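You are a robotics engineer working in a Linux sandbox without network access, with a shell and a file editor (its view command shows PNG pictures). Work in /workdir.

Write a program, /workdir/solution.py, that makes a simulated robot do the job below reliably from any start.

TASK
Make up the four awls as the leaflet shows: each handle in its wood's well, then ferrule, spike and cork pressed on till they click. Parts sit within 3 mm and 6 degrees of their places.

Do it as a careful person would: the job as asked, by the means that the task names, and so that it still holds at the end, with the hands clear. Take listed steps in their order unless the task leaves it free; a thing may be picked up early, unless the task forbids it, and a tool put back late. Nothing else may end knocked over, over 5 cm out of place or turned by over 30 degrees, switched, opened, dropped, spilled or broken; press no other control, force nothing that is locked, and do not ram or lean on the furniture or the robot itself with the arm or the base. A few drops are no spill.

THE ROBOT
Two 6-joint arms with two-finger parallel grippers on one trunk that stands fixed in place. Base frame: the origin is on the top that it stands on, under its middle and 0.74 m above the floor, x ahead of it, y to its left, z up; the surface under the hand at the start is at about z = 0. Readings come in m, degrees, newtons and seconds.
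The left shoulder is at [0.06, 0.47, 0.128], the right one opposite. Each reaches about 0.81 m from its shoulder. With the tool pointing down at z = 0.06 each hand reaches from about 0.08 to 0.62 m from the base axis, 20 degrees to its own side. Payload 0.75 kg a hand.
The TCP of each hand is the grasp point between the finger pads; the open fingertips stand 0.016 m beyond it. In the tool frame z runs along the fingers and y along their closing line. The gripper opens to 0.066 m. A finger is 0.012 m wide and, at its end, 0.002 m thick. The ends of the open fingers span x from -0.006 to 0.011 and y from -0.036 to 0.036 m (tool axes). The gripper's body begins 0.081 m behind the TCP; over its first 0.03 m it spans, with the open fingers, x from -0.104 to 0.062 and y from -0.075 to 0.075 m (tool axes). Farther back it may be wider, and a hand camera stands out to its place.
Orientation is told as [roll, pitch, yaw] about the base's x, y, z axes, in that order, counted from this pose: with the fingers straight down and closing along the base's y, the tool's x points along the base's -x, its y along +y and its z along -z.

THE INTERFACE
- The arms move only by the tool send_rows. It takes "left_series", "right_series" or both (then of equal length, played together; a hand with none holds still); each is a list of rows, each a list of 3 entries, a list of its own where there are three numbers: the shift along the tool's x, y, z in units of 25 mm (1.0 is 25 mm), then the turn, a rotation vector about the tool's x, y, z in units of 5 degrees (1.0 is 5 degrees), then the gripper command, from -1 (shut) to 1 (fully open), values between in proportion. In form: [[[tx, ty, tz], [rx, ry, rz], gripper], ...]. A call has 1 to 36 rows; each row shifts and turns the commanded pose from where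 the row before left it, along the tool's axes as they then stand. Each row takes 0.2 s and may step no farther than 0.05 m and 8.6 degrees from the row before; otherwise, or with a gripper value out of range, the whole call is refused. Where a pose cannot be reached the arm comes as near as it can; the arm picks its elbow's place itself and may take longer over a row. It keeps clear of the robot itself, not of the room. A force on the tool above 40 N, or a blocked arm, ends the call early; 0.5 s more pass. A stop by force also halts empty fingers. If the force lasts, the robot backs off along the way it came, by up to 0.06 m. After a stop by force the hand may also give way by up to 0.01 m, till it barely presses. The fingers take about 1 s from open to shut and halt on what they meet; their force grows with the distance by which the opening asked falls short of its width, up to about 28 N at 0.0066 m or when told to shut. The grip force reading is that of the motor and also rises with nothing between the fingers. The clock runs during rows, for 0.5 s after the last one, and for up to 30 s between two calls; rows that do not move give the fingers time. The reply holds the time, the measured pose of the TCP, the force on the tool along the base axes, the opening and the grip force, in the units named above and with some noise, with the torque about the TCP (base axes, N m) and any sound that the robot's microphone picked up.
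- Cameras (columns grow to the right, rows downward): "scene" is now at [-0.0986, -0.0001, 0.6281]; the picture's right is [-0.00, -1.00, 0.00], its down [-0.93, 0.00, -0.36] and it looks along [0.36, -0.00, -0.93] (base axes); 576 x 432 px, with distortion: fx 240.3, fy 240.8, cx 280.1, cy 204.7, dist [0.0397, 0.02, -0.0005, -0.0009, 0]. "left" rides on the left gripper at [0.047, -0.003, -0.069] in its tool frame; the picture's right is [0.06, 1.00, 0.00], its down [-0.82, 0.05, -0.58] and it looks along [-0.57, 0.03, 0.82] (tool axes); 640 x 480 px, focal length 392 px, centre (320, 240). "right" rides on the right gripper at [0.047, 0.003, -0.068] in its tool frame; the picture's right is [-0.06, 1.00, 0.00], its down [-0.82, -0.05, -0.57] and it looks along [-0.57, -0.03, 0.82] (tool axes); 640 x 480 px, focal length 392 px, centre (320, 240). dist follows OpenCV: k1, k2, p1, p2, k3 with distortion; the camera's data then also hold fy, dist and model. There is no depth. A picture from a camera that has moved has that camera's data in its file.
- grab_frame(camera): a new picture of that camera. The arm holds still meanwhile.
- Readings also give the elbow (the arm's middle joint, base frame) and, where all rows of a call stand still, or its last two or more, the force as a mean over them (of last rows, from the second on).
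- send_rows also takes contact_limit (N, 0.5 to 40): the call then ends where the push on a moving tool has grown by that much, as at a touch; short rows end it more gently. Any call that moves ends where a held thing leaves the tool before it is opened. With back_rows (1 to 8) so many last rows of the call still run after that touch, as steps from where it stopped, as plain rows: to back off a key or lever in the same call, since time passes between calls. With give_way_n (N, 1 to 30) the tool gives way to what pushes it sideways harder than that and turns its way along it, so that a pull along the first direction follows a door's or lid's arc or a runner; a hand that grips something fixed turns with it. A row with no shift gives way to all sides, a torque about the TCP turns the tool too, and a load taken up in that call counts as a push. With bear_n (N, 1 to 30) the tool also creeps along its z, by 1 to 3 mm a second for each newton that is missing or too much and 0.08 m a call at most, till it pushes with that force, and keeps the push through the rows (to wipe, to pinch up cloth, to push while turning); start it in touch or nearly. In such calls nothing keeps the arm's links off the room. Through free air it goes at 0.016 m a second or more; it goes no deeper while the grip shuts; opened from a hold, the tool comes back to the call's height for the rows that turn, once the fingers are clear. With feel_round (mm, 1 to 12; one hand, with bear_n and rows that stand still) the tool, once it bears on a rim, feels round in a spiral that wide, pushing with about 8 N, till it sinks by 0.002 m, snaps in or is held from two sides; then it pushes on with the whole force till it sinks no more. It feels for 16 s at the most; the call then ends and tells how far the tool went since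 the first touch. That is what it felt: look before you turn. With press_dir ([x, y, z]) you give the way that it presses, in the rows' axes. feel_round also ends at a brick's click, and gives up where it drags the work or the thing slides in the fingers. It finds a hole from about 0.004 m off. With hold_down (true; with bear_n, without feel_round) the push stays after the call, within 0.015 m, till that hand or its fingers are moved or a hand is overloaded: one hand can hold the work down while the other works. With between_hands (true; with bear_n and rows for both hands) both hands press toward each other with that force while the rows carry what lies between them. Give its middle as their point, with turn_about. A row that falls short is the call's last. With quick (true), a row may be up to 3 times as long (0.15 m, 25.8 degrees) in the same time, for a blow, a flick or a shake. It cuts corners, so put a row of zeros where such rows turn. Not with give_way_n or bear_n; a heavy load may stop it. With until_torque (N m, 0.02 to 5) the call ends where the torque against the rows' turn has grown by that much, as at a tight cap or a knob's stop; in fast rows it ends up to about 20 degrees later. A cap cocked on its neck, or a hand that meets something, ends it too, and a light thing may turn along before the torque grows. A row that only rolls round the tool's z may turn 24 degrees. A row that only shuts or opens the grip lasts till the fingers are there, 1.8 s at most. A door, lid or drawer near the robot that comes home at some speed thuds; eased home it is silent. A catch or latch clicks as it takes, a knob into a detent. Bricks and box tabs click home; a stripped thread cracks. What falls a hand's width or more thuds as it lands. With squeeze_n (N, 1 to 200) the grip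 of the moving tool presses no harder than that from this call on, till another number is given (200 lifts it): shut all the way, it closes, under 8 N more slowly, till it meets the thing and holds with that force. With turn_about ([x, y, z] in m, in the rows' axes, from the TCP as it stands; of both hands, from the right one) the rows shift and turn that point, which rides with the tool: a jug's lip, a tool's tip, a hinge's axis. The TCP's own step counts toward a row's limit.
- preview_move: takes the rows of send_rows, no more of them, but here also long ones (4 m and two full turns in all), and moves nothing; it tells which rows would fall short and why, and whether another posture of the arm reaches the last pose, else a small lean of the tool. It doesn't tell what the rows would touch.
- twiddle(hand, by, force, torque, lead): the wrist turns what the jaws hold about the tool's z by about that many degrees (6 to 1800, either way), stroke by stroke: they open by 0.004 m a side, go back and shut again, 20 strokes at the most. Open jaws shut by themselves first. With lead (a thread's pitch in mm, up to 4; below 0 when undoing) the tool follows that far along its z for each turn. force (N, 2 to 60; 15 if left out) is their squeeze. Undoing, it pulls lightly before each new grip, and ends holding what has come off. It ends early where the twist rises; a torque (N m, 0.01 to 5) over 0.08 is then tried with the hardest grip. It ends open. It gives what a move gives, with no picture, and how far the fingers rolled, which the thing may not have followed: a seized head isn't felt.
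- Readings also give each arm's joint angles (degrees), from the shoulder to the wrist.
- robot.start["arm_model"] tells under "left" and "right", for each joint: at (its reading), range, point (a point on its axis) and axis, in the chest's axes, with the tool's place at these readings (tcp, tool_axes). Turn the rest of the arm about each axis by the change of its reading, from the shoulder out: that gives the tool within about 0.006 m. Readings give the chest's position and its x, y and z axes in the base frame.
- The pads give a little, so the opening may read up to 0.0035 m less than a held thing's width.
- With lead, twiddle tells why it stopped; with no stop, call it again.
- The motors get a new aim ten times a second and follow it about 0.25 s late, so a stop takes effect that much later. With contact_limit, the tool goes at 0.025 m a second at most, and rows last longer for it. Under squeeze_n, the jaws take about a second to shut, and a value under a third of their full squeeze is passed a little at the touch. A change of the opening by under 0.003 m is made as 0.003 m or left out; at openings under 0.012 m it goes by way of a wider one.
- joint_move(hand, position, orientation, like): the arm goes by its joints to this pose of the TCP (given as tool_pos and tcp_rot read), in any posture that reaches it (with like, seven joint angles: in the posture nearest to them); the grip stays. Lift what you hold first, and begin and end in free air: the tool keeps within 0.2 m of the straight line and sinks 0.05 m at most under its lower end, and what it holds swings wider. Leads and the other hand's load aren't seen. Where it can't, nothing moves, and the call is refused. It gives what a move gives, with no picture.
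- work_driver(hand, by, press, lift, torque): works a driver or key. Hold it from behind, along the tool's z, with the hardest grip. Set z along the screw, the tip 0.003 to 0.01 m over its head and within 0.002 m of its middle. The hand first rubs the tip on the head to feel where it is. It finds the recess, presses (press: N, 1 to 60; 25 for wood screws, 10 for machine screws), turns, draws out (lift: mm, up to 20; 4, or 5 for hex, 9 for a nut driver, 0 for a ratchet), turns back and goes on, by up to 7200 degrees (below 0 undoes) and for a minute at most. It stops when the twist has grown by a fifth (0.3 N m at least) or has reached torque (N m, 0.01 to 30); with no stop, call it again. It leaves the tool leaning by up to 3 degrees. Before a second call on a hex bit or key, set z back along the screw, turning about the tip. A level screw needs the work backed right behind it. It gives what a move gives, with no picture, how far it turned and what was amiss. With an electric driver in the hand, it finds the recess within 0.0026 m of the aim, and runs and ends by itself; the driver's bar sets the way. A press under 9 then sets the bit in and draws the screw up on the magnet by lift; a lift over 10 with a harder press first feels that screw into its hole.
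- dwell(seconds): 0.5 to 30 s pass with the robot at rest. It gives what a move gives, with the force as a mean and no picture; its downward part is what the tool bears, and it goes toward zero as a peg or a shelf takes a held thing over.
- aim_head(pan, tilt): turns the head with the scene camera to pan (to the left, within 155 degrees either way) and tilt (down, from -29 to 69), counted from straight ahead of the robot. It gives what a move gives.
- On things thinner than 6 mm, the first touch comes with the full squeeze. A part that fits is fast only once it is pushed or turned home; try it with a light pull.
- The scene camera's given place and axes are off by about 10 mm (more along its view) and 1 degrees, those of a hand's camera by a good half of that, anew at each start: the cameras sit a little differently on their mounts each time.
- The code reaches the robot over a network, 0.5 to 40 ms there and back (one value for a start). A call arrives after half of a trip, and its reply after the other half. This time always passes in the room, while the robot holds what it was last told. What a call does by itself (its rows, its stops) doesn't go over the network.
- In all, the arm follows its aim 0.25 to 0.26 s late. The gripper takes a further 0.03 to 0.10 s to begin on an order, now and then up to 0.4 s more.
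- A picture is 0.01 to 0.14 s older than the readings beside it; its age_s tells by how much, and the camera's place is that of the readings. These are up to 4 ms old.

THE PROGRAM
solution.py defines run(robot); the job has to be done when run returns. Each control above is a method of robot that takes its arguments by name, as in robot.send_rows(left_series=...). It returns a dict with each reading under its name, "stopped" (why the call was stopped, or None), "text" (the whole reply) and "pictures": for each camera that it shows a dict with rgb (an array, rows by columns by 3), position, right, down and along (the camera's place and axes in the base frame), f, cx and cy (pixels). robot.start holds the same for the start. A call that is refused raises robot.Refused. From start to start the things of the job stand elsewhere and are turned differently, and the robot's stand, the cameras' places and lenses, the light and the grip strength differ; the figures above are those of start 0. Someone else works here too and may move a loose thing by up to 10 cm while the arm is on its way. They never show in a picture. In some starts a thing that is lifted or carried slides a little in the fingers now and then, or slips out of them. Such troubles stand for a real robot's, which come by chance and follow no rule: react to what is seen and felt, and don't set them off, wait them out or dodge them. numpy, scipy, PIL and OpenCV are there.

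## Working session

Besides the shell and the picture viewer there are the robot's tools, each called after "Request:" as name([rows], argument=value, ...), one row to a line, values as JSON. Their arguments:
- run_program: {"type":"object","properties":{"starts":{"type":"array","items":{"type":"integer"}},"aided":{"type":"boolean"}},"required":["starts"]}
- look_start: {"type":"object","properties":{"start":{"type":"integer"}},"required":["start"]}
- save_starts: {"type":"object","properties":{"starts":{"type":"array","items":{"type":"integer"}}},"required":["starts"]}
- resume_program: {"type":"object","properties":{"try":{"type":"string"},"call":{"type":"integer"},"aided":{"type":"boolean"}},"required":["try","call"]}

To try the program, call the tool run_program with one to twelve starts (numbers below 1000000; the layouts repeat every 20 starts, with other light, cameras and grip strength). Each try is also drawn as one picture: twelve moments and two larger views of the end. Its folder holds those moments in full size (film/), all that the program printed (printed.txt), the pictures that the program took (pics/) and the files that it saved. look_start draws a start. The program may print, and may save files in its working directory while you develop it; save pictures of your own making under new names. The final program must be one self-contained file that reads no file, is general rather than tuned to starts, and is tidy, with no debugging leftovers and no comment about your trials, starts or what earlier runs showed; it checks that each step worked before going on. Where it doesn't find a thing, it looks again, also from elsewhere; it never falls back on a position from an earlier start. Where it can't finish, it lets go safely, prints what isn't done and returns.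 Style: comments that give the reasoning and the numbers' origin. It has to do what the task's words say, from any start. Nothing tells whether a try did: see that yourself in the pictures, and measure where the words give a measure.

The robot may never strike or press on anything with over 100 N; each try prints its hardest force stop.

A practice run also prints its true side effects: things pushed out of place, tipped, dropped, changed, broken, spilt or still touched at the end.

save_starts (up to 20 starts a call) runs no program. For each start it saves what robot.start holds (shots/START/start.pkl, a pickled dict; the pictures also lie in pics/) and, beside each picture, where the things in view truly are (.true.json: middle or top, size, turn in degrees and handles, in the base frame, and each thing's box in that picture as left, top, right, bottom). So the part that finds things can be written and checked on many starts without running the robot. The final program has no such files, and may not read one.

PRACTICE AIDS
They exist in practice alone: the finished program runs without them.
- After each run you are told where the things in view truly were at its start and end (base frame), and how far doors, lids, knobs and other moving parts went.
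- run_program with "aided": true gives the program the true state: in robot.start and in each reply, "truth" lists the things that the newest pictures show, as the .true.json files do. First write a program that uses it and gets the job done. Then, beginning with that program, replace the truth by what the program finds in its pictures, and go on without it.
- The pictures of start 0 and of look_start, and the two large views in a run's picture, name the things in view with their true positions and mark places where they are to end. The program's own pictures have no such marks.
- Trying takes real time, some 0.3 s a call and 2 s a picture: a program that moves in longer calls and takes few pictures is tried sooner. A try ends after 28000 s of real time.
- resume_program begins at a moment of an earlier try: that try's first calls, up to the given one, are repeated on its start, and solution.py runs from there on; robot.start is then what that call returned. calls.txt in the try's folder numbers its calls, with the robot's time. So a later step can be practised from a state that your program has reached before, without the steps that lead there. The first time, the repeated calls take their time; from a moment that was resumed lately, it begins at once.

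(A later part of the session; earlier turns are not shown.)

```bash
cd /workdir && cat src/i_job.py
```

```text
# ---------------------------------------------------------------- the job

class Job:
    """Works through the leaflet. Every move is chosen from what the bench holds at that moment, so
    after a setback the work simply goes on from what is seen."""

    def __init__(self, robot):
        self.robot, self.bench = robot, Bench(robot)
        self.room, self.planner = self.bench.room, Planner(self.bench)
        self.ways, self.deliveries = [], 0  # for the held part: where it may go, and how often that has been tried

    @contextmanager
    def attempt(self, arm, T):
        """A pose stays on the planner's list of failures unless the work at it goes through."""
        self.planner.failed.append((arm, T))
        yield
        self.planner.failed.pop()

    # ---- the hand's moves

    def approach(self, arm, part, T, opening, gap=0.0):
        """Brings the empty hand to a pose at a part, or a gap above it, looking twice on the way."""
        arm.set_opening(opening, wait=False)
        self.room.travel(arm, shifted(T, 0.09 * way_back(T)))
        station = (apply(T, PAD) - part.world[:3, 3]) @ part.world[:3, 2] * UP
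        for far in (True, False):
            before = part.world
            self.bench.see(arm, part, far)
            R = rotation_onto(before[:3, 2], part.world[:3, 2]) if not part.upright else np.eye(3)
            moved = pose(apply(part.world, station), R) @ pose(-apply(before, station)) @ T
            note('approach', part.kind.name, far, twist_to(T, moved) * TW)  #D
            if (length(twist_to(T, moved).reshape(2, 3)) > [0.015, 15 * DEG]).any():
                raise Setback(f"the {part.kind.name} was not where it had been")
            T = off_table(moved, opening)
            if far:
                way = arm.solve(np.array([shifted(T, back * way_back(T)) for back in (0, 0.03, 0.06)]))
                if self.room.clearance(arm, way, opening, self.bench.company(part.parent) + [part], landing=True).min() < -1.5 * MM:
                    raise Setback(f"something stood in the way to the {part.kind.name}")
            arm.slide(shifted(T, 0.03 * way_back(T) if far else gap * UP))
        for _ in range(2):
            pad, goal = apply(arm.hand.T, PAD), apply(T, PAD) + gap * UP
            note('trim', (goal - pad) / MM)  #D
            if length(goal - pad) < 1.2 * MM:  # every move errs by about half of that
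                break
            arm.trim(pad, goal)

    def withdraw(self, arm, opening):
        arm.set_opening(opening)
        arm.held = None
        arm.slide(0.06 * way_back(arm.hand.T))

    def take(self, arm, part, T):
        kind, depth = part.kind, self.planner.resting(part).depth
        self.approach(arm, part, T, kind.opening)
        arm.set_opening(0)
        note('grip', kind.name, arm.opening / MM)  #D
        if not kind.fits(arm.opening):
            self.withdraw(arm, kind.opening)
            raise Setback(f"the fingers missed the {kind.name}")
        # The pads have centred it between them.
        part.attach(arm.hand)
        axis, pad = part.T[:3, 2], apply(part.T, UP * kind.station)
        part.T = pose(pad * [1, 0, 1], rotation_onto(axis, axis * [1, 0, 1])) @ pose(-pad) @ part.T
        part.hold, part.seated, arm.held = part.T, False, part
        arm.slide((depth + HOVER) * UP, free=False, step=0.005)
        arm.slide(way_in(arm.hand.T))
        self.bench.see_held(arm, self.bench.look(arm))

    def drag(self, part):
        """Draws a part along the table, where it cannot fall however it sits in the fingers."""
        arm, T, shift = self.planner.choose_drag(part)
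        with self.attempt(arm, T):
            self.approach(arm, part, T, DRAG_OPENING)
            arm.set_opening(0)
            note('pinch', arm.opening / MM)  #D
            arm.slide(shift + 2 * MM * UP, free=False, step=0.005)
            part.T, part.range = shifted(part.T, shift), 1
            self.withdraw(arm, DRAG_OPENING)
        self.bench.notice(arm, self.bench.look(arm), keen=True)

    def over(self, arm, stop, height):
        """The tool pose that holds the part in line with its stop, at a height over the mouth."""
        T, axis = arm.held.world, UP if stop.parent else stop.world[:3, 2]
        return pose(stop.mouth + height * UP, rotation_onto(T[:3, 2], axis)) @ pose(-T[:3, 3]) @ arm.hand.T

    def size_up(self, arm, stop):
        """Looks at the held part and at where it is to go."""
        picture = self.bench.look(arm)
        if isinstance(stop.parent, Part):
            self.bench.see_base(arm, picture, stop.parent)
        self.bench.see_held(arm, picture)
        if not arm.held.kind.fits(arm.opening):
            raise Setback(f"the {arm.held.kind.name} was not between the fingers")
        return picture

    def insert(self, arm, stop):
        """Lines the part up and dips it in by the shoulder alone, which presses with some 8 N if it lands
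        on the rim. One picture tells least along its line of sight, so further tries go that way."""
        part = arm.held
        for offset in (0, 0, 1.5, -1.5, 3, -3):
            picture = self.size_up(arm, stop)
            for _ in range(2):
                note('line up', (stop.mouth + HOVER * UP - part.world[:3, 3]) / MM, 'axis', part.world[:2, 2] / DEG)  #D
                if length(stop.mouth + HOVER * UP - part.world[:3, 3]) < 3 * MM and angle_between(part.world[:3, 2], UP) < 2 * DEG:
                    break
                arm.slide(self.over(arm, stop, HOVER))
                picture = self.size_up(arm, stop)
            foot = part.world[:3, 3]
            arm.trim(foot, stop.mouth + offset * MM * unit((foot - picture.eye) * [1, 1, 0]), 6 * MM)
            note('dipped', offset, (part.world[:3, 3] - stop.mouth) / MM, self.robot.last[arm.side + '_force'])  #D
            self.size_up(arm, stop)
            note('dipped seen', (part.world[:3, 3] - stop.mouth) / MM)  #D
            if part.world[2, 3] < stop.mouth[2] - 3 * MM:
                return
            arm.lift(part.world[:3, 3], stop.mouth[2] + HOVER - part.world[2, 3])
        raise Setback(f"the {part.kind.name} would not go in")

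    def deliver(self, arm, stop, T):
        """Takes the held part to a stop and leaves it there."""
        part, kind, clicks = arm.held, arm.held.kind, arm.clicks
        self.room.travel(arm, shifted(T, (stop.depth + HOVER) * UP + way_in(T)))
        hold = part.T
        picture = self.size_up(arm, stop)
        if (length(twist_to(hold, part.T).reshape(2, 3)) > [0.012, 8 * DEG]).any():
            raise Setback(f"the {kind.name} slid in the fingers")
        if not stop.parent:
            self.bench.notice(arm, picture, keen=False)
            if any(length(other.middle - stop.mouth) < 0.025 for other in self.bench.parts):
                raise Setback("the place for setting down was taken")
        arm.slide(self.over(arm, stop, HOVER))
        if stop.parent:
            self.insert(arm, stop)
        else:
            self.size_up(arm, stop)
        # The catch holds a part 1 mm short of home until it is pressed.
        rest = stop.world[2, 3] + (1 * MM if stop.parent and kind is not HANDLES else 0)
        for _ in range(2):
            if part.world[2, 3] > rest + 1 * MM:
                arm.slide((rest - part.world[2, 3]) * UP, free=False, step=0.004)
                note('lowered', (part.world[:3, 3] - stop.world[:3, 3]) / MM, self.robot.last[arm.side + '_force'])  #D
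        if part.world[2, 3] > rest + 0.4 * max(stop.depth, 0.01):
            raise Setback(f"the {kind.name} stuck on its way in")
        part.parent, part.T, part.range = stop.parent, stop.T, 0.2
        part.clicked = arm.clicks > clicks and bool(self.bench.company(stop.parent))
        part.seated = stop.final or part.clicked
        self.withdraw(arm, kind.opening)

    def press(self, part):
        """Presses a part that sits on its awl till it clicks."""
        kind = part.kind
        arm, T, point, opening = self.planner.choose_press(part)
        clicks, gap = arm.clicks, 0 if kind is SPIKES else 3 * MM
        with self.attempt(arm, T):
            self.approach(arm, part, T, opening, gap)
            if kind is SPIKES:
                arm.set_opening(0)
                note('grip', kind.name, arm.opening / MM)  #D
            else:
                arm.lift(apply(arm.hand.T, point), -gap - 1 * MM)
            sunk = arm.press(apply(arm.hand.T, point), 45, 9 * MM) if arm.clicks == clicks else 0
            # What bears the full force three times without giving was home already.
            part.presses += sunk < 5 * MM
            part.clicked = arm.clicks > clicks or part.presses == 3
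            if kind is not SPIKES:
                arm.slide(6 * MM * UP, free=False)
            self.withdraw(arm, kind.opening)
            if not part.clicked:
                raise Setback(f"the {kind.name} did not click")

    # ---- the order of things

    def goals(self, kind, parts, early):
        """Where parts may go to stay. Spikes fill the wells from the far end, so that an empty handle
        nearer to the block can pass them from one arm to the other."""
        if kind is HANDLES:
            return [Stop(kind, self.bench.socket(part), self.bench.rack, True, part.wood) for part in parts]
        handles = self.bench.wanting(SPIKES if early else kind)
        if kind is SPIKES:
            handles = [max(handles, key=lambda handle: length(handle.middle - parts[0].middle))]
        return [Stop(kind, pose(UP * kind.home), handle, True) for handle in handles]

    def put_down(self):
        """Takes a held part to its next stop, or after three failures to any relay, to be gripped anew. Tells whether there was one."""
        for arm in self.bench.arms:
            if arm.held:
                self.deliveries += 1
                stop, T = self.planner.choose_stop(arm, self.ways if self.deliveries <= 3 else [])
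                with self.attempt(arm, T):
                    self.deliver(arm, stop, T)
                return True
        return False

    def advance(self, kind, early=False):
        """Does the next thing toward fitting all parts of a kind, or if early toward having them where they
        can be reached later. Tells whether there was any."""
        bench = self.bench
        if self.put_down():
            return True
        seated = [part for part in bench.of_kind(kind) if part.seated]
        for part in seated:
            if not part.clicked and kind is not HANDLES:
                self.press(part)
                return True

        def spare():
            return [part for part in bench.of_kind(kind) if not part.seated and not any(part.wood == other.wood for other in seated if other.wood)]

        wanted = 4 - len(seated) if kind is HANDLES else len(bench.wanting(SPIKES if early else kind))
        # A part that has just gone missing is sought at once, lest the hand land on it.
        near = bench.last_place.pop(kind, None)
        bench.search(lambda: len(spare()) >= wanted, near, 12 if near is not None else 0)
        if not wanted or not bench.search(spare, near):
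            return False
        plan = self.planner.choose_grip(spare(), self.goals(kind, spare(), early), early)
        if plan and plan.arm:
            self.ways, self.deliveries = plan.ways, 0
            with self.attempt(plan.arm, plan.T):
                self.take(plan.arm, plan.part, plan.T)
        elif plan and not plan.part.parent:
            self.drag(plan.part)
        elif plan:
            raise Setback(f"the {kind.name} was out of reach")
        return bool(plan)

    def inspect(self):
        """Looks once more at each cork that is on, and so at its awl."""
        for cork in [part for part in self.bench.of_kind(CORKS) if part.clicked]:
            arm, T, _, opening = self.planner.choose_press(cork)
            with self.attempt(arm, T):
                self.room.travel(arm, shifted(T, 0.09 * way_back(T)))
                self.bench.see(arm, cork, far=True)

    def recover(self):
        """Finds out whether a held part is still there, and lifts the hands clear."""
        for arm in self.bench.arms:
            try:
                if arm.held:
                    arm.set_opening(0)
                    if not arm.held.kind.fits(arm.opening):
                        self.bench.forget(arm.held)
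                        arm.held = None
                elif arm.grip == -1:
                    arm.set_opening(arm.opening + 0.014)
                if arm.hand.T[2, 3] < 0.2:
                    arm.slide(0.04 * UP, free=False)
                if not arm.in_step:
                    arm.get_in_step()
            except (Setback, self.robot.Refused) as trouble:
                print("While backing off:", trouble)

    def persist(self, step, patience):
        """Repeats a step until it has nothing more to do, or has failed too often."""
        while patience:
            try:
                if not step():
                    return True
            except (Setback, self.robot.Refused) as trouble:
                print("Setback:", trouble)
                note('SETBACK', trouble)  #D
                patience -= 1
                self.recover()
        return False

    def survey(self, most):
        self.bench.search(lambda: all(len(self.bench.of_kind(kind)) >= 4 for kind in STEPS), most=most)

    def work(self):
        self.persist(lambda: self.survey(25), 3)
        for kind in STEPS:
            if kind is SPIKES:
                self.persist(lambda: self.survey(25), 3)
                self.persist(lambda: self.advance(CORKS, early=True), 6)
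            self.persist(lambda: self.advance(kind), 12)
        self.persist(self.inspect, 4)

    def run(self):
        if self.persist(self.bench.draw_back, 3) and self.persist(self.bench.prepare, 3):
            self.work()
        self.ways = []
        self.persist(self.put_down, 4)
        for arm in self.bench.arms:
            self.persist(lambda: self.room.park(arm), 3)
        done = {(part.parent.wood if part.clicked else part.wood, part.kind)
                for part in self.bench.parts if part.clicked or (part.seated and part.kind is HANDLES)}
        undone = [f"the {kind.name} of the {wood.lower()} awl" for kind in STEPS for wood in WOODS if (wood, kind) not in done]
        print("Not done: " + ", ".join(undone) if undone else "All four awls are made up.")
```

```bash
cd /workdir && cat src/g_bench.py
```

```text
# ---------------------------------------------------------------- what is on the table

def grid(*axes):
    return np.stack(np.meshgrid(*axes, indexing="ij"), -1).reshape(-1, len(axes))


class Bench:
    """What is known of the table, and the looking that keeps it up to date."""

    def __init__(self, robot):
        self.robot, self.calibration, self.parts = robot, Calibration(), []
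        self.arms = [Arm(robot, side, self.calibration) for side in ("left", "right")]
        self.rack = self.calibration.rack
        self.leaflet = Body(LEAFLET, np.eye(4), self.rack)
        self.room = Room(self.arms, [], self.parts)
        self.woods = []  # as the wells' labels name them
        self.last_place = {}  # for each kind, where one was last missed
        self.spike_dropped = False
        # The block and what stands in it, for as long as its place is not known.
        self.block = Part(HOLDER, np.eye(4))
        self.stock = [self.block] + [Part(SPIKES, pose(hole), self.block) for hole in BLOCK_HOLES]

    def of_kind(self, kind):
        return [part for part in self.parts if part.kind is kind]

    def loose(self):
        """The parts that stand or lie on the table."""
        return [part for part in self.parts if part.parent is None and part is not self.block]

    def wanting(self, kind):
        """The awls whose next part is of this kind."""
        return [handle for handle in self.of_kind(HANDLES)
                if handle.seated and sum(part.clicked for part in self.riders(handle)) == STEPS.index(kind) - 1]

    def riders(self, body):
        """The parts that are this body or ride on it."""
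        return [part for part in self.parts if part.rides_on(body)]

    def company(self, base):
        """The awl that a part is put on, with all that is on it: the fingers have to come close to those."""
        return self.riders(base) if getattr(base, "kind", None) is HANDLES else []

    def blockers(self, arm):
        return [arm.hand] + self.room.fixtures + self.parts

    def socket(self, handle):
        """The pose, on the rack, of a handle that stands in its wood's well."""
        return pose(WELLS[self.woods.index(handle.wood)] - UP * HANDLES.entry)

    def forget(self, part):
        self.last_place[part.kind] = part.middle
        note('forget', part.kind.name, part.middle / MM)  #D
        if part is self.block:
            self.stock = self.riders(part)
        self.spike_dropped |= part.kind is SPIKES
        for rider in self.riders(part):
            self.parts.remove(rider)

    # ---- getting to know the robot and the rack

    def draw_back(self):
        """Straight back toward the shoulders is safe whatever stands ahead."""
        for arm in self.arms:
            arm.slide(arm.chain.shoulder + 0.24 * heading(arm.q[0]) + 0.15 * UP - arm.hand.T[:3, 3], free=False, step=0.03)
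            arm.get_in_step()

    def prepare(self):
        """Finds the rack and the leaflet, calibrates the arms and reads the labels."""
        for arm in self.arms:
            self.room.park(arm)
        for pan, tilt in ((0, 60), (0, 68), (15, 55), (-15, 55), (0, 45)):
            self.robot.aim_head(pan=pan, tilt=tilt)
            shot = self.robot.grab_frame(camera="scene")["pictures"]["scene"]
            found = find_rack(Picture(shot, Body(None, camera_pose(shot))))
            if found:
                break
        else:
            raise Setback("the rack and the leaflet were not found")
        self.calibration.place_rack(found[0])
        self.leaflet.T = found[1]
        self.room.fixtures = [self.rack, self.leaflet, Body(WALLS, pose(found[1][:3, 3] * [1, 0, 1]), self.rack)]
        likeness = sum(self.calibrate(arm) for arm in self.arms)
        orders = sorted((likeness[range(4), order].sum(), order) for order in permutations(range(4)))
        if orders[-1][0] - orders[-2][0] < 0.5:
            raise Setback("the labels could not be read")
        self.woods = [list(WOODS)[k] for k in orders[-1][1]]
        self.calibration.fix_rack()
        note('woods', self.woods, 'rack', self.calibration.x[24:] * [1e3, 1e3, 1e3, 57.3], 'leaflet', self.leaflet.T[:3, 3] / MM)  #D

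    def calibrate(self, arm):
        """Finds the fingers in the hand's camera, then views the rack from postures as unlike each other
        as can be. Returns what the labels look like in those views."""
        for azimuth, lean in ((0, 0), (-30, -20), (-60, 0), (20, -20)):
            self.room.travel(arm, pose(arm.chain.shoulder + [0.2, 0, 0.14], attitude(arm.outward * azimuth * DEG, lean * DEG)))
            if arm.find_fingers(arm.picture()):
                break
        else:
            raise Setback("the fingers were not found in the hand's picture")
        azimuth, lean, distance, along = grid(np.arange(-110, 31, 14), np.arange(-30, 41, 10), (0.22, 0.26, 0.3, 0.34), (0, 0.05, 0.1)).T
        R = attitude(arm.outward * azimuth * DEG, lean * DEG)
        sight = R @ unit(arm.camera.T[:3, 2] - 0.25 * arm.camera.T[:3, 1])  # passes clear of the fingertips
        target = apply(self.rack.T, np.outer(arm.outward * along, [0, 1, 0]) - [0.01, 0, 0])
        T = pose(target - sight * distance[:, None] - R @ arm.camera.T[:3, 3], R)
        q = arm.solve(T)
        usable = (arm.spare(q).min(1) > 3 * DEG) & (T[:, 2, 3] > 0.16) & (sight[:, 2] < -0.5)
        usable[usable] = self.room.clearance(arm, q[usable], arm.WIDEST, landing=True) > 0.05
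        novelty, likeness, seen = np.minimum(1, 1.2 - np.abs(lean) / 60), np.zeros((4, 4)), 0
        for _ in range(14):
            k = np.where(usable, novelty - 3 * distance - along, -np.inf).argmax()
            novelty = np.minimum(novelty if seen else 1, length(q - q[k]))
            usable[k] = False
            self.room.travel(arm, T[k])
            picture = arm.picture()
            before = arm.hand.T  #D
            if self.calibration.update(arm, picture, [arm.hand]):
                likeness += read_labels(picture, self.rack, [arm.hand])
                seen += 1
            note('cal', arm.side, seen, azimuth[k], lean[k], distance[k], twist_to(before, arm.hand.T) * TW)  #D
            if seen == 7:
                break
        if seen < 3:
            raise Setback("the rack was not found in the hand's pictures")
        return likeness

    # ---- looking

    def look(self, arm):
        """A picture from where the hand is. The first in a posture that shows the rack corrects the hand's pose."""
        picture = arm.picture()
        if not arm.corrected:
            before = arm.hand.T  #D
            self.calibration.update(arm, picture, self.blockers(arm))
            note('look', arm.side, arm.corrected, twist_to(before, arm.hand.T) * TW)  #D
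        return picture

    def refit(self, body, picture, arm, expected, doubt, slack=0.0, reaches=(6, 4, 3, 2, 2), least=25):
        """Fits a body together with the parts that ride on it, if need be after sliding it by up to slack. A poor fit
        leaves it where it was. Returns the share of the outline that was found, or None if too little is in view."""
        kept, blockers = body.T, self.blockers(arm)
        views = [(picture, part) for part in [body] + [part for part in self.parts if part.parent is body]]

        def attempt():
            qualities, covariance = fit(views, [(body, expected, doubt)], blockers, reaches)
            count, found, close = np.sum([q.count * np.array([1, q.share, q.closeness]) for q in qualities], axis=0)
            return Quality(found / max(count, 1), count, close / max(count, 1)), body.T, covariance

        quality, T, covariance = attempt()
        if slack and quality.share < 0.9 and len(picture.outline(body, blockers)[0]) > 3 * least:
            body.T = kept
            body.world = picture.search(body, blockers, slack * picture.f / length(body.middle - picture.eye), blur=2)[1]
            again = attempt()
            note('  slid', body.kind.name, quality.share, again[0].share)  #D
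            if again[0].closeness > quality.closeness + 0.05:
                quality, T, covariance = again
        good = quality.count >= least and quality.share > 0.5
        body.T, body.covariance = (T, covariance) if good else (kept, np.linalg.inv(doubt))
        return quality.share if quality.count >= least else None

    def notice(self, arm, picture, keen):
        """Brings the loose things up to date with a picture."""
        self.refit(self.leaflet, picture, arm, self.leaflet.world, spread([3, 4, 0.01], [0.01, 0.01, 0.5]), 0, (12, 6, 3, 2), 40)
        loose = [part for part in self.parts if part.parent is None]
        # A block that is out of place is left to be found anew.
        shown = [block for block in self.of_kind(HOLDER) if (self.see_block(arm, picture, block) or 1) > 0.82]
        known = [arm.hand] + self.room.fixtures + [part for part in self.parts if part.parent or part in shown]
        backdrop = Backdrop(picture, known, self.room.robot_balls(arm))
        for part in loose:
            seen, stands_out, _ = backdrop.within(part)
            if seen > 0.5 and stands_out < 0.25 and backdrop.in_range(part.middle, picture.eye):
                self.forget(part)
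        kinds = (HOLDER, HANDLES, CORKS, FERRULES) + (SPIKES,) * self.spike_dropped
        for part in backdrop.discover(kinds, known, keen):
            self.enter(part)
            if part.kind is HOLDER:
                self.see_block(arm, picture, self.block)

    def enter(self, new):
        """Adds a thing that was seen, or takes it for a known one. A nearer view counts for more."""
        if new.kind is HOLDER:  # it looks the same either way round
            self.block.T = new.T @ pose(R=about(Z, np.pi * (self.block.T[:3, 0] @ new.T[:3, 0] < 0)))
            self.parts += self.stock
            self.stock = []
            for part in self.loose():  # a corner of it can pass for a cork
                if BLOCK.solids[0].distance(apply(inverse(new.T), part.middle)) < 4 * MM:
                    self.parts.remove(part)
            note('block', new.middle / MM, azimuth_of(self.block.T[:3, 0]) / DEG, np.r_[new.dbg[0], new.dbg[1], new.dbg[3]])  #D
            return
        for old in self.loose():
            apart = length(old.middle - new.middle)
            same = old.kind is new.kind and old.wood == new.wood and (old.wood or apart < 0.014)
            if same or (apart < 0.014 and new.range > old.range):
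                if same and (new.range < old.range + 0.08 or apart > 0.014):
                    old.T, old.range = new.T, new.range
                return
            if apart < 0.014:
                self.forget(old)
        self.parts.append(new)
        note('new', new.kind.name, new.wood, new.middle / MM, new.upright, np.r_[new.dbg[0], new.dbg[1], new.dbg[3]])  #D

    def see_block(self, arm, picture, block):
        """The block stands on the table, so any height that the fit gives it is the hand's error in this posture."""
        block.settle()
        scale = picture.f * MM / length(block.middle - picture.eye)  # pixels per mm
        return self.refit(block, picture, arm, block.T, spread([3, 3, 1], [0.2, 0.2, 2]), 0.04, (max(6, 4 * scale), 6, 4, 3, 2, 2), 20)

    def see_awl(self, arm, picture, handle):
        """A handle stands upright on its flat foot, with about a millimetre of play in its well. Its pose also takes up
        the hand's error, which is larger where the rack has not been seen. The pictures from one posture add up."""
        if handle in arm.sighted:
            doubt = np.linalg.inv(handle.covariance + np.linalg.inv(spread([0.3, 0.3, 0.15], 0.06)))
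        else:
            handle.T = self.socket(handle)
            for part in self.riders(handle):
                if part.clicked:
                    part.T = pose(UP * part.kind.home)
            doubt = spread([0.8, 0.8, 0.3], 0.3) if arm.corrected else spread([1.5, 1.5, 1], 0.35)
        arm.sighted.add(handle)
        return self.refit(handle, picture, arm, handle.world, doubt, 4 * MM, (8, 5, 3, 2, 2))

    def see_base(self, arm, picture, base):
        return self.see_block(arm, picture, base) if base.kind is HOLDER else self.see_awl(arm, picture, base)

    def see(self, arm, part, far):
        """Looks at a part that the hand is coming for, and from afar also at what is around it."""
        picture = self.look(arm)
        if far:
            self.notice(arm, picture, keen=True)
        if part not in self.parts:
            raise Setback(f"the {part.kind.name} was gone")
        if part.parent is None:
            blockers = self.blockers(arm)
            if far:
                part.T = picture.search(part, blockers, 6 * MM * picture.f / length(part.middle - picture.eye))[1]
            share, part.range = part.fit_on_table(picture, blockers).share, 0.2
        elif part.kind is HANDLES:
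            share = self.see_awl(arm, picture, part)
        else:
            base = self.see_base(arm, picture, part.parent)
            share = self.refit(part, picture, arm, part.world, spread([0.4, 0.4, 0.3], 0.7), 4 * MM)
            note('base', base, 'part', share, (part.T[:3, 3]) / MM, part.T[:2, 2] / DEG)  #D
            if not far and share is not None:  # it was there a moment ago
                share = max(share, base or 0)
        note('see', part.kind.name, share)  #D
        part.doubts = part.doubts + 1 if share is not None and share < 0.5 else 0
        # A part that sits in something hardly gets away, so it takes more views to give it up.
        if part.doubts > (2 if part.parent else 0):
            self.forget(part)
        if part.doubts:
            raise Setback(f"the {part.kind.name} was not seen")

    def see_held(self, arm, picture):
        """Fits the part between the fingers. It can only shift between the pads and turn about their closing line.
        Each fit starts from the hold, lest errors add up; a part that has left it is sought further down and turned."""
        part, axes = arm.held, arm.hand.T[:3, :3]
        pad, part.T = apply(arm.hand.T, PAD), part.hold
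        held = part.world
        doubt = spread([0.7, 0.4, 0.9], [0.6, 0.7, 0.6], axes, pad - held[:3, 3])
        share = self.refit(part, picture, arm, held, doubt, 2.5 * MM, (7 if part.kind is SPIKES else 4, 4, 3, 2, 2))
        if share is not None and (share < 0.7 or length(part.world[:3, 3] - held[:3, 3]) > 1.5 * MM):
            first, part.T = part.T, part.hold
            guesses = [pose(pad - UP * sunk * MM, turn(axes[:, 1] * angle * DEG)) @ pose(-pad) @ held
                       for sunk in range(-3, 13, 3) for angle in range(-24, 25, 4)]
            part.world = picture.search(part, self.blockers(arm), 12, guesses, blur=2)[1]
            slides = np.array([np.r_[5 * MM * UP, 0, 0, 0], 6 * DEG * np.r_[np.cross(axes[:, 1], held[:3, 3] - pad), axes[:, 1]]])
            again = self.refit(part, picture, arm, held, np.linalg.inv(np.linalg.inv(doubt) + slides.T @ slides)) or 0
            note('held searched', share, again)  #D
            if again > (share - 0.05 if share >= 0.7 else share + 0.1):
                part.hold, share = part.T, again
            else:
                part.T = first
        note('held', share, twist_to(held, part.world) * TW)  #D
        return share

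    def search(self, enough, near=None, most=45):
        """Takes one view after another, each showing most of what has been seen least, until enough()."""
        if enough():
            return True
        cells = np.pad(grid(np.arange(-0.06, 0.63, 0.015), np.arange(-0.48, 0.54, 0.015)), ((0, 0), (0, 1)), constant_values=0.008)
        weights = np.exp(-(length(cells - self.rack.T[:3, 3]) / 0.45) ** 2)
        if near is not None:
            weights = 0.05 * weights + np.exp(-(length((cells - near)[:, :2]) / 0.12) ** 2)
        views = [view for arm in self.arms for view in self.views(arm, cells)]
        shows = np.array([seen for _, _, seen in views], float)
        for count in range(most):
            effort = np.array([np.abs(arm.solve(T) - arm.q).max() for arm, T, _ in views])
            k = (shows @ weights / (2.5 + effort)).argmax()
            arm, T, seen = views[k]
            weights[seen] *= 0.04
            shows[k] = 0
            arm.set_opening(arm.WIDEST, wait=False)
            self.room.travel(arm, T)
            self.notice(arm, self.look(arm), keen=near is not None or count >= 10)
            if enough():
                return True
        return False

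    def views(self, arm, cells):
        """Poses from which a hand can look down on the table, and the cells that each shows."""
        radius, bearing, swing, lean = grid((0.2, 0.3, 0.4, 0.5), np.arange(-72, 5, 15), np.arange(-120, 121, 40), (-25, 0)).T
        bearing = arm.outward * bearing * DEG
        T = pose(arm.chain.shoulder * [1, 1, 0] + radius[:, None] * heading(bearing) + 0.22 * UP, attitude(bearing + swing * DEG, lean * DEG))
        T = T[arm.spare(arm.solve(T)).min(1) > 0]
        T = T[self.room.clearance(arm, arm.solve(T), arm.WIDEST, landing=True) > 0.04]
        fingers, bases = finger_shape(0.05), self.room.robot_balls(arm, False)
        for hand in T:
            camera = hand @ arm.camera.T
            local = apply(inverse(camera), cells)
            seen = (np.abs(local[:, :2]) < local[:, 2:] * [0.72, 0.52]).all(1) & Backdrop.in_range(cells, camera[:3, 3])
            seen &= (length(cells[:, None] - bases[:, :3]) > bases[:, 3]).all(1)
            # Against a wall of its own colour a cork does not show: the table has to be what lies behind it.
            behind = camera[:3, 3] + (cells + 0.015 * UP - camera[:3, 3]) * camera[2, 3] / (camera[2, 3] - 0.023)
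            for body, places in product([Body(fingers, hand)] + self.room.solids, (cells, behind)):
                seen[seen] = ~body.hides(camera[:3, 3], places[seen])
            yield arm, hand, seen
```

```bash
cd /workdir && cat src/h_plan.py
```

```text
# ---------------------------------------------------------------- planning grips

# The point of the pads that meets a part's axis: 4 mm from the tips, which then clear the table
# when they take a lying cork.
PAD, TIP = np.array([[3, 0, 12], [3, 0, 16.4]]) * MM
SLANTS = np.radians(np.arange(-150, 151, 5))  # of the fingers against a part's axis
SPINS = pose(R=about(Z, np.radians(np.arange(0, 360, 10))))  # of the hand round that axis
HOVER = 5 * MM  # a part is lined up this far above where it enters
DRAG_OPENING = 0.038  # a cork measures 29 mm across its corners
SOFT_LIMITS = np.radians([4, 12, 12, 12, 12, 12])  # joints are better kept this far inside their limits
RELAY = 3.5  # the cost of setting a part down and taking it again

# Which arm takes a part, and at what pose; ways lists the stops that may follow, each with what it leaves to pay.
Plan = namedtuple("Plan", "part arm T ways")


class Stop(Body):
    """A place for a part: its pose there, in the frame of what it then sits in, and whether it is to stay."""

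    def __init__(self, kind, T, parent=None, final=False, wood=None, spins=SPINS):
        super().__init__(kind.shape, T, parent)
        self.depth = kind.entry - kind.home if parent else 0
        self.final, self.wood, self.spins = final, wood, spins

    @property
    def mouth(self):
        """Where the part's foot enters."""
        return apply(self.world, UP * self.depth)


def holds(station, slants=SLANTS, point=PAD):
    """Tool poses, in a part's frame, that put a point of the tool on its axis."""
    R = attitude(0, slants)
    return pose(station * UP - (R @ np.asarray(point)[..., None])[..., 0], R)


def off_table(T, opening):
    """Tool poses, raised where need be for the fingertips (10 by 2 mm) to clear the table."""
    lowest = apply(T, TIP)[..., 2] - np.abs(T[..., 2, :2]) @ [5 * MM, opening / 2 + 2 * MM]
    return shifted(T, np.maximum(0, 0.8 * MM - lowest)[..., None] * UP)


def way_back(T):
    """The empty hand comes and goes midway between straight up and the camera's line of sight, so
    that the place stays in view."""
    return unit(UP + T[..., :3, :3] @ [0.57, 0, -0.82])


def way_in(T):
    """From where a held part comes to hover over its place; it stays short of the next awl."""
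    return 0.045 * UP + 0.025 * unit(T[..., :3, :3] @ [0.57, 0, -0.82]) * [1, 1, 0]


class Planner:
    """Chooses arm, grip and way for a part. Most parts go straight to their awl. Where no arm reaches
    both places, or a lying part points the wrong way, it is set down in between and taken again."""

    def __init__(self, bench):
        self.bench, self.room, self.arms = bench, bench.room, bench.arms
        self.failed = []  # arm and tool pose of each attempt that has not worked

    def rate(self, arm, kind, stop, hold, opening, skip):
        """For each hold: the cost of the best tool pose that gives it at the stop, and that pose. The closing line
        stays within 11 degrees of level. Leaning more than some 60 degrees, the wrist cannot line a part up."""
        T = off_table(stop.world @ stop.spins @ hold[:, None], opening)
        lean, roll = np.arctan2(-T[..., 2, 0], -T[..., 2, 2]), np.abs(T[..., 2, 1])
        cost = (lean / ((35 if stop.parent else 55) * DEG)) ** 2 + (roll / 0.2) ** 2
        cost[(roll > 0.2) | (lean < -62 * DEG) | (lean > 66 * DEG)] = np.inf
        cost[cost < np.inf] += self.rate_poses(arm, kind, stop, T[cost < np.inf], opening, skip)
        return cost.min(1), T[np.arange(len(hold)), cost.argmin(1)]

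    def rate_poses(self, arm, kind, stop, T, opening, skip):
        """What counts against tool poses and the ways to them: joints near their limits, little room, a hidden stop,
        and likeness to an attempt that has failed."""
        rise = (stop.depth + HOVER) * UP
        way = np.stack([T] + [shifted(T, d) for d in (0.03 * way_back(T), 0.09 * way_back(T), rise, rise + way_in(T))])
        q = arm.solve(way)
        spare = arm.spare(q).min(0)
        cost = 1.5 * (np.maximum(0, 1 - spare / SOFT_LIMITS) ** 2).sum(-1) + 0.2 * (q[0, :, 5] / 2) ** 2
        usable = (spare.min(-1) > 0) & (np.ptp(q, axis=0).max(-1) < 45 * DEG)
        gap = np.where(usable, 1.0, 0)
        for angles in q:
            usable = gap > 1 * MM
            if not usable.any():
                return np.inf
            gap[usable] = np.minimum(gap[usable], self.room.clearance(arm, angles[usable], opening, skip, landing=True))
        eyes = apply(way[1:3, usable].reshape(-1, 4, 4), arm.camera.T[:3, 3])
        target = apply(stop.world, kind.middle if stop.parent is None else UP * max(stop.depth + 2 * MM, kind.middle[2]))
        for body in self.room.fixtures + self.bench.parts:
            if body not in skip and length(body.world[:3, 3] - target) < 0.25:
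                cost[usable] += body.hides(target, eyes).reshape(2, -1).sum(0)
        for used, before in self.failed:
            alike = (used is arm) * np.exp(-2 * ((T - before)[:, :3, :3] ** 2).sum((1, 2)))
            cost += (length((T - before)[:, :3, 3]) < 0.025) * (0.4 + 1.5 * alike)
        return cost + np.where(gap > 1 * MM, 3 * np.maximum(0, 1 - gap / 0.016) ** 2, np.inf)

    def rate_stop(self, arm, part, stop, hold):
        return self.rate(arm, part.kind, stop, hold, part.kind.opening, self.bench.company(stop.parent) + [part])

    def elbow_room(self, part, spots):
        """How far spots on the table are from the robot, the furniture and the other parts."""
        balls = np.vstack([self.room.robot_balls(None, False)] + [other.balls(other.world) for other in self.bench.parts if other is not part])
        gaps = [(length(spots[..., None, :2] - balls[:, :2]) - balls[:, 3]).min(-1)]
        for body in self.room.solids:
            gaps += [solid.distance(apply(inverse(body.world), spots * [1, 1, 0] + 0.01 * UP)) for solid in body.shape.solids]
        return np.min(gaps, axis=0)

    def resting(self, part):
        """The stop at which a part is now. Close to a wall it is taken 3 mm off its middle; shutting draws it away."""
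        if part.parent:
            return Stop(part.kind, part.T, part.parent)
        shifts = np.vstack([np.zeros(3), 3 * MM * heading(np.radians(np.arange(0, 360, 30)))])
        return Stop(part.kind, shifted(part.T, shifts[np.minimum(self.elbow_room(part, part.middle + shifts), 0.018).argmax()]))

    def relays(self, part, goals):
        """Where a part may be set down on its way: a spike in another handle or the block, the others on free table."""
        kind = part.kind
        if kind is SPIKES:
            stops = [Stop(kind, pose(UP * kind.home), handle) for handle in self.bench.wanting(kind)]
            stops += [Stop(kind, pose(hole), block) for block in self.bench.of_kind(HOLDER) for hole in BLOCK_HOLES]
            taken = self.bench.of_kind(SPIKES) + goals
            return [stop for stop in stops if all(length(stop.world[:3, 3] - other.world[:3, 3]) > 0.015 for other in taken)]
        spots = np.pad(grid(np.arange(0.1, 0.5, 0.0125), np.arange(-0.35, 0.4, 0.0125)), ((0, 0), (0, 1)))
        free = self.elbow_room(part, spots)
        # Roomy spots near the middle, where both arms reach, come first; each further one keeps its distance.
        cost, stops = length(spots - [0.24, 0, 0]) + 3 * np.maximum(0, 0.06 - free) + 9 * (free < 0.035), []
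        for count in range(18 if kind is CORKS else 8):
            spot = spots[cost.argmin()]
            cost += 9 * (length(spots - spot) < 0.04 + 0.004 * count)
            if count < 8:
                stops.append(Stop(kind, pose(spot), spins=SPINS[::2]))
            if kind is CORKS:
                stops += [Stop(kind, kind.on_side(spot, a), spins=SPINS[::18]) for a in np.radians(np.arange(15 * (count % 2), 360, 30))]
        return stops

    def prospects(self, parts, others, ends):
        """Shortest ways from where the parts are, through other stops. ends tells, by goal and stop, what it costs to be left
        there. Returns what is then still to pay by goal and stop, and by part, goal, arm and hold; and the tool poses."""
        stops = [(part, self.resting(part)) for part in parts] + [(parts[0], stop) for stop in others]
        rated = [[self.rate_stop(arm, part, stop, holds(part.kind.station)) for arm in self.arms] for part, stop in stops]
        costs, poses = (np.array([[entry[k] for entry in both] for both in rated]) for k in (0, 1))
        remains, count = ends, len(parts)
        for _ in range(3):
            in_hand = (costs + remains[..., None, None])[:, count:].min(1, initial=np.inf)
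            remains = np.minimum(ends, RELAY + (costs + in_hand[:, None]).min((2, 3)))
        return remains, costs[:count, None] + in_hand, poses[:count]

    def choose_grip(self, parts, goals, early):
        """Pairs like parts with goals so that all of them cost least, and returns the plan for the cheapest pair; it has no
        arm if none is within reach. Early means that the spikes, which will be in the way, have yet to go on: then there
        is a plan only for a part that had better be moved before."""
        unsuited = np.where([[goal.wood == part.wood for goal in goals] for part in parts], 0, np.inf)
        now = future = list(self.bench.parts)
        if early:
            future = [part for part in now if part.kind is not SPIKES]
            future += [Part(kind, pose(UP * kind.home), goal.parent) for goal in goals for kind in (SPIKES, CORKS)]
        for relayed in (False, True):
            stops = (self.relays(parts[0], goals) if relayed else []) + goals
            self.bench.parts[:] = future
            remains, totals, poses = self.prospects(parts, stops, np.where(np.eye(len(parts + stops))[-len(goals):], 0, np.inf))
            self.bench.parts[:] = now
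            if early and relayed:
                stops, later = stops[:-len(goals)], remains[:, :-len(goals)]
                remains, totals, poses = self.prospects(parts, stops, later - (np.arange(later.shape[1]) < len(parts)))
            costs = remains[:, :len(parts)].T + unsuited
            pairs = list(zip(*linear_sum_assignment(np.minimum(costs, 100))))
            if max(costs[pair] for pair in pairs) < 2 * RELAY + 2:
                break
        note('costs', np.minimum(costs - RELAY, 99).ravel(), len(stops))  #D
        if early:
            pairs = [(p, g) for p, g in pairs if relayed and (costs[p, g] == np.inf or costs[p, g] < later[g, p] - 1.01)]
            if not pairs:
                return None
        p, g = min(pairs, key=lambda pair: totals[pair].min() + unsuited[pair])
        a, h = np.unravel_index(totals[p, g].argmin(), totals.shape[2:])
        note('plan', parts[p].kind.name, parts[p].middle / MM, self.arms[a].side, '%.2f' % totals[p, g].min(), 5 * h - 150, 'to', goals[g].world[:2, 3] / MM)  #D
        if costs[p, g] == np.inf:
            return Plan(parts[p], None, None, [])
        return Plan(parts[p], self.arms[a], poses[p, a, h], list(zip(remains[g, len(parts):], stops)))

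    def choose_stop(self, arm, ways):
        """Where the held part goes next, as it really sits in the fingers, and the tool's pose there. If none of the
        planned ways will do, it is set down at any relay."""
        part, best = arm.held, (np.inf,)
        hold = inverse(part.T)
        hold = pose(R=about(Z, np.pi / 2 - azimuth_of(hold[:3, 1]))) @ hold  # so that one spin is exactly level
        for remains, stop in sorted(ways + [(10 * RELAY, stop) for stop in self.relays(part, [])], key=lambda way: way[0]):
            if remains < best[0]:
                [cost], [T] = self.rate_stop(arm, part, stop, hold[None])
                if cost + remains < best[0]:
                    best = cost + remains, stop, T
        if best[0] == np.inf:
            raise Setback("there was no place within reach for the " + part.kind.name)
        note('stop', best[1].final, best[1].world[:3, 3] / MM, best[1].world[:3, 2], '%.2f' % best[0], 'q', arm.solve(best[2]) / DEG)  #D
        return best[1:]

    def choose_drag(self, part):
        """A cork that cannot be taken by its flanks is pinched any way round, and drawn along the table to where it can
        be taken however it then points. Returns the arm, its pose at the cork, and the shift."""
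        kind, middle = part.kind, apply(self.resting(part).T, part.kind.middle)
        pinches = []
        for arm in self.arms:
            for spin in SPINS:
                costs, T = self.rate(arm, kind, Stop(kind, pose(middle), spins=spin[None]), holds(0), DRAG_OPENING, [part])
                pinches += [(costs[k], arm, T[k]) for k in costs.argsort()[:3] if costs[k] < np.inf]
        pinches.sort(key=lambda pinch: pinch[0])
        best = (np.inf,)
        for distance, azimuth in grid((0.02, 0.04, 0.07, 0.1), np.radians(np.arange(0, 360, 30))):
            path = np.linspace(0.3, 1, 6)[:, None] * distance * heading(azimuth)
            if self.elbow_room(part, middle + path).min() < 0.016:
                continue
            lying = [Stop(kind, kind.on_side(middle + path[-1], azimuth_of(part.T[:3, 2]) + a)) for a in np.radians([0, 45, 90, 135])]
            after = 2 * np.mean([min(5, *(self.rate_stop(arm, part, stop, holds(kind.station))[0].min() for arm in self.arms)) for stop in lying])
            for cost, arm, T in pinches:
                if cost + after + 10 * distance >= best[0]:
                    break
                q = arm.solve(shifted(T, path))
                if arm.spare(q).min() > 0 and self.room.clearance(arm, q, DRAG_OPENING, [part], landing=True).min() > 3 * MM:
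                    best = cost + after + 10 * distance, arm, T, path[-1]
        if best[0] == np.inf:
            raise Setback(f"the {kind.name} was out of reach")
        note('drag', best[1].side, best[0], best[2][:3, 2], best[3] / MM)  #D
        return best[1:]

    def choose_press(self, part):
        """The arm, tool pose, point of the tool and opening for pressing a part home. The pads alone would
        slip: so the fingertips bear on a ferrule's rim (astride the tenon) or on a cork's top, and a
        spike is pinched where it tapers."""
        kind, slants = part.kind, SLANTS[np.abs(SLANTS) < 60 * DEG]
        point = np.outer(4 * np.tanh(slants / (3 * DEG)), [MM, 0, 0]) + TIP  # the tips' lower edge
        station, opening = kind.shape.height + 1 * MM, 13.2 * MM if kind is FERRULES else 4 * MM
        if kind is SPIKES:
            point, station, opening = np.tile(PAD, (len(slants), 1)), 83 * MM, kind.opening
        stop, options = Stop(kind, pose(UP * kind.home), part.parent), []
        stop.depth = 0
        for arm in self.arms:
            cost, T = self.rate(arm, kind, stop, holds(station, slants, point), opening, self.bench.company(part.parent))
            cost += 0.3 * np.abs(arm.solve(T) - arm.q).max(1)
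            options.append((cost.min(), arm, T[cost.argmin()], point[cost.argmin()], opening))
            note('press plan', arm.side, cost.min(), slants[cost.argmin()] / DEG)  #D
        best = min(options, key=lambda option: option[0])
        if best[0] == np.inf:
            raise Setback(f"the {kind.name} could not be reached for pressing")
        return best[1:]
```

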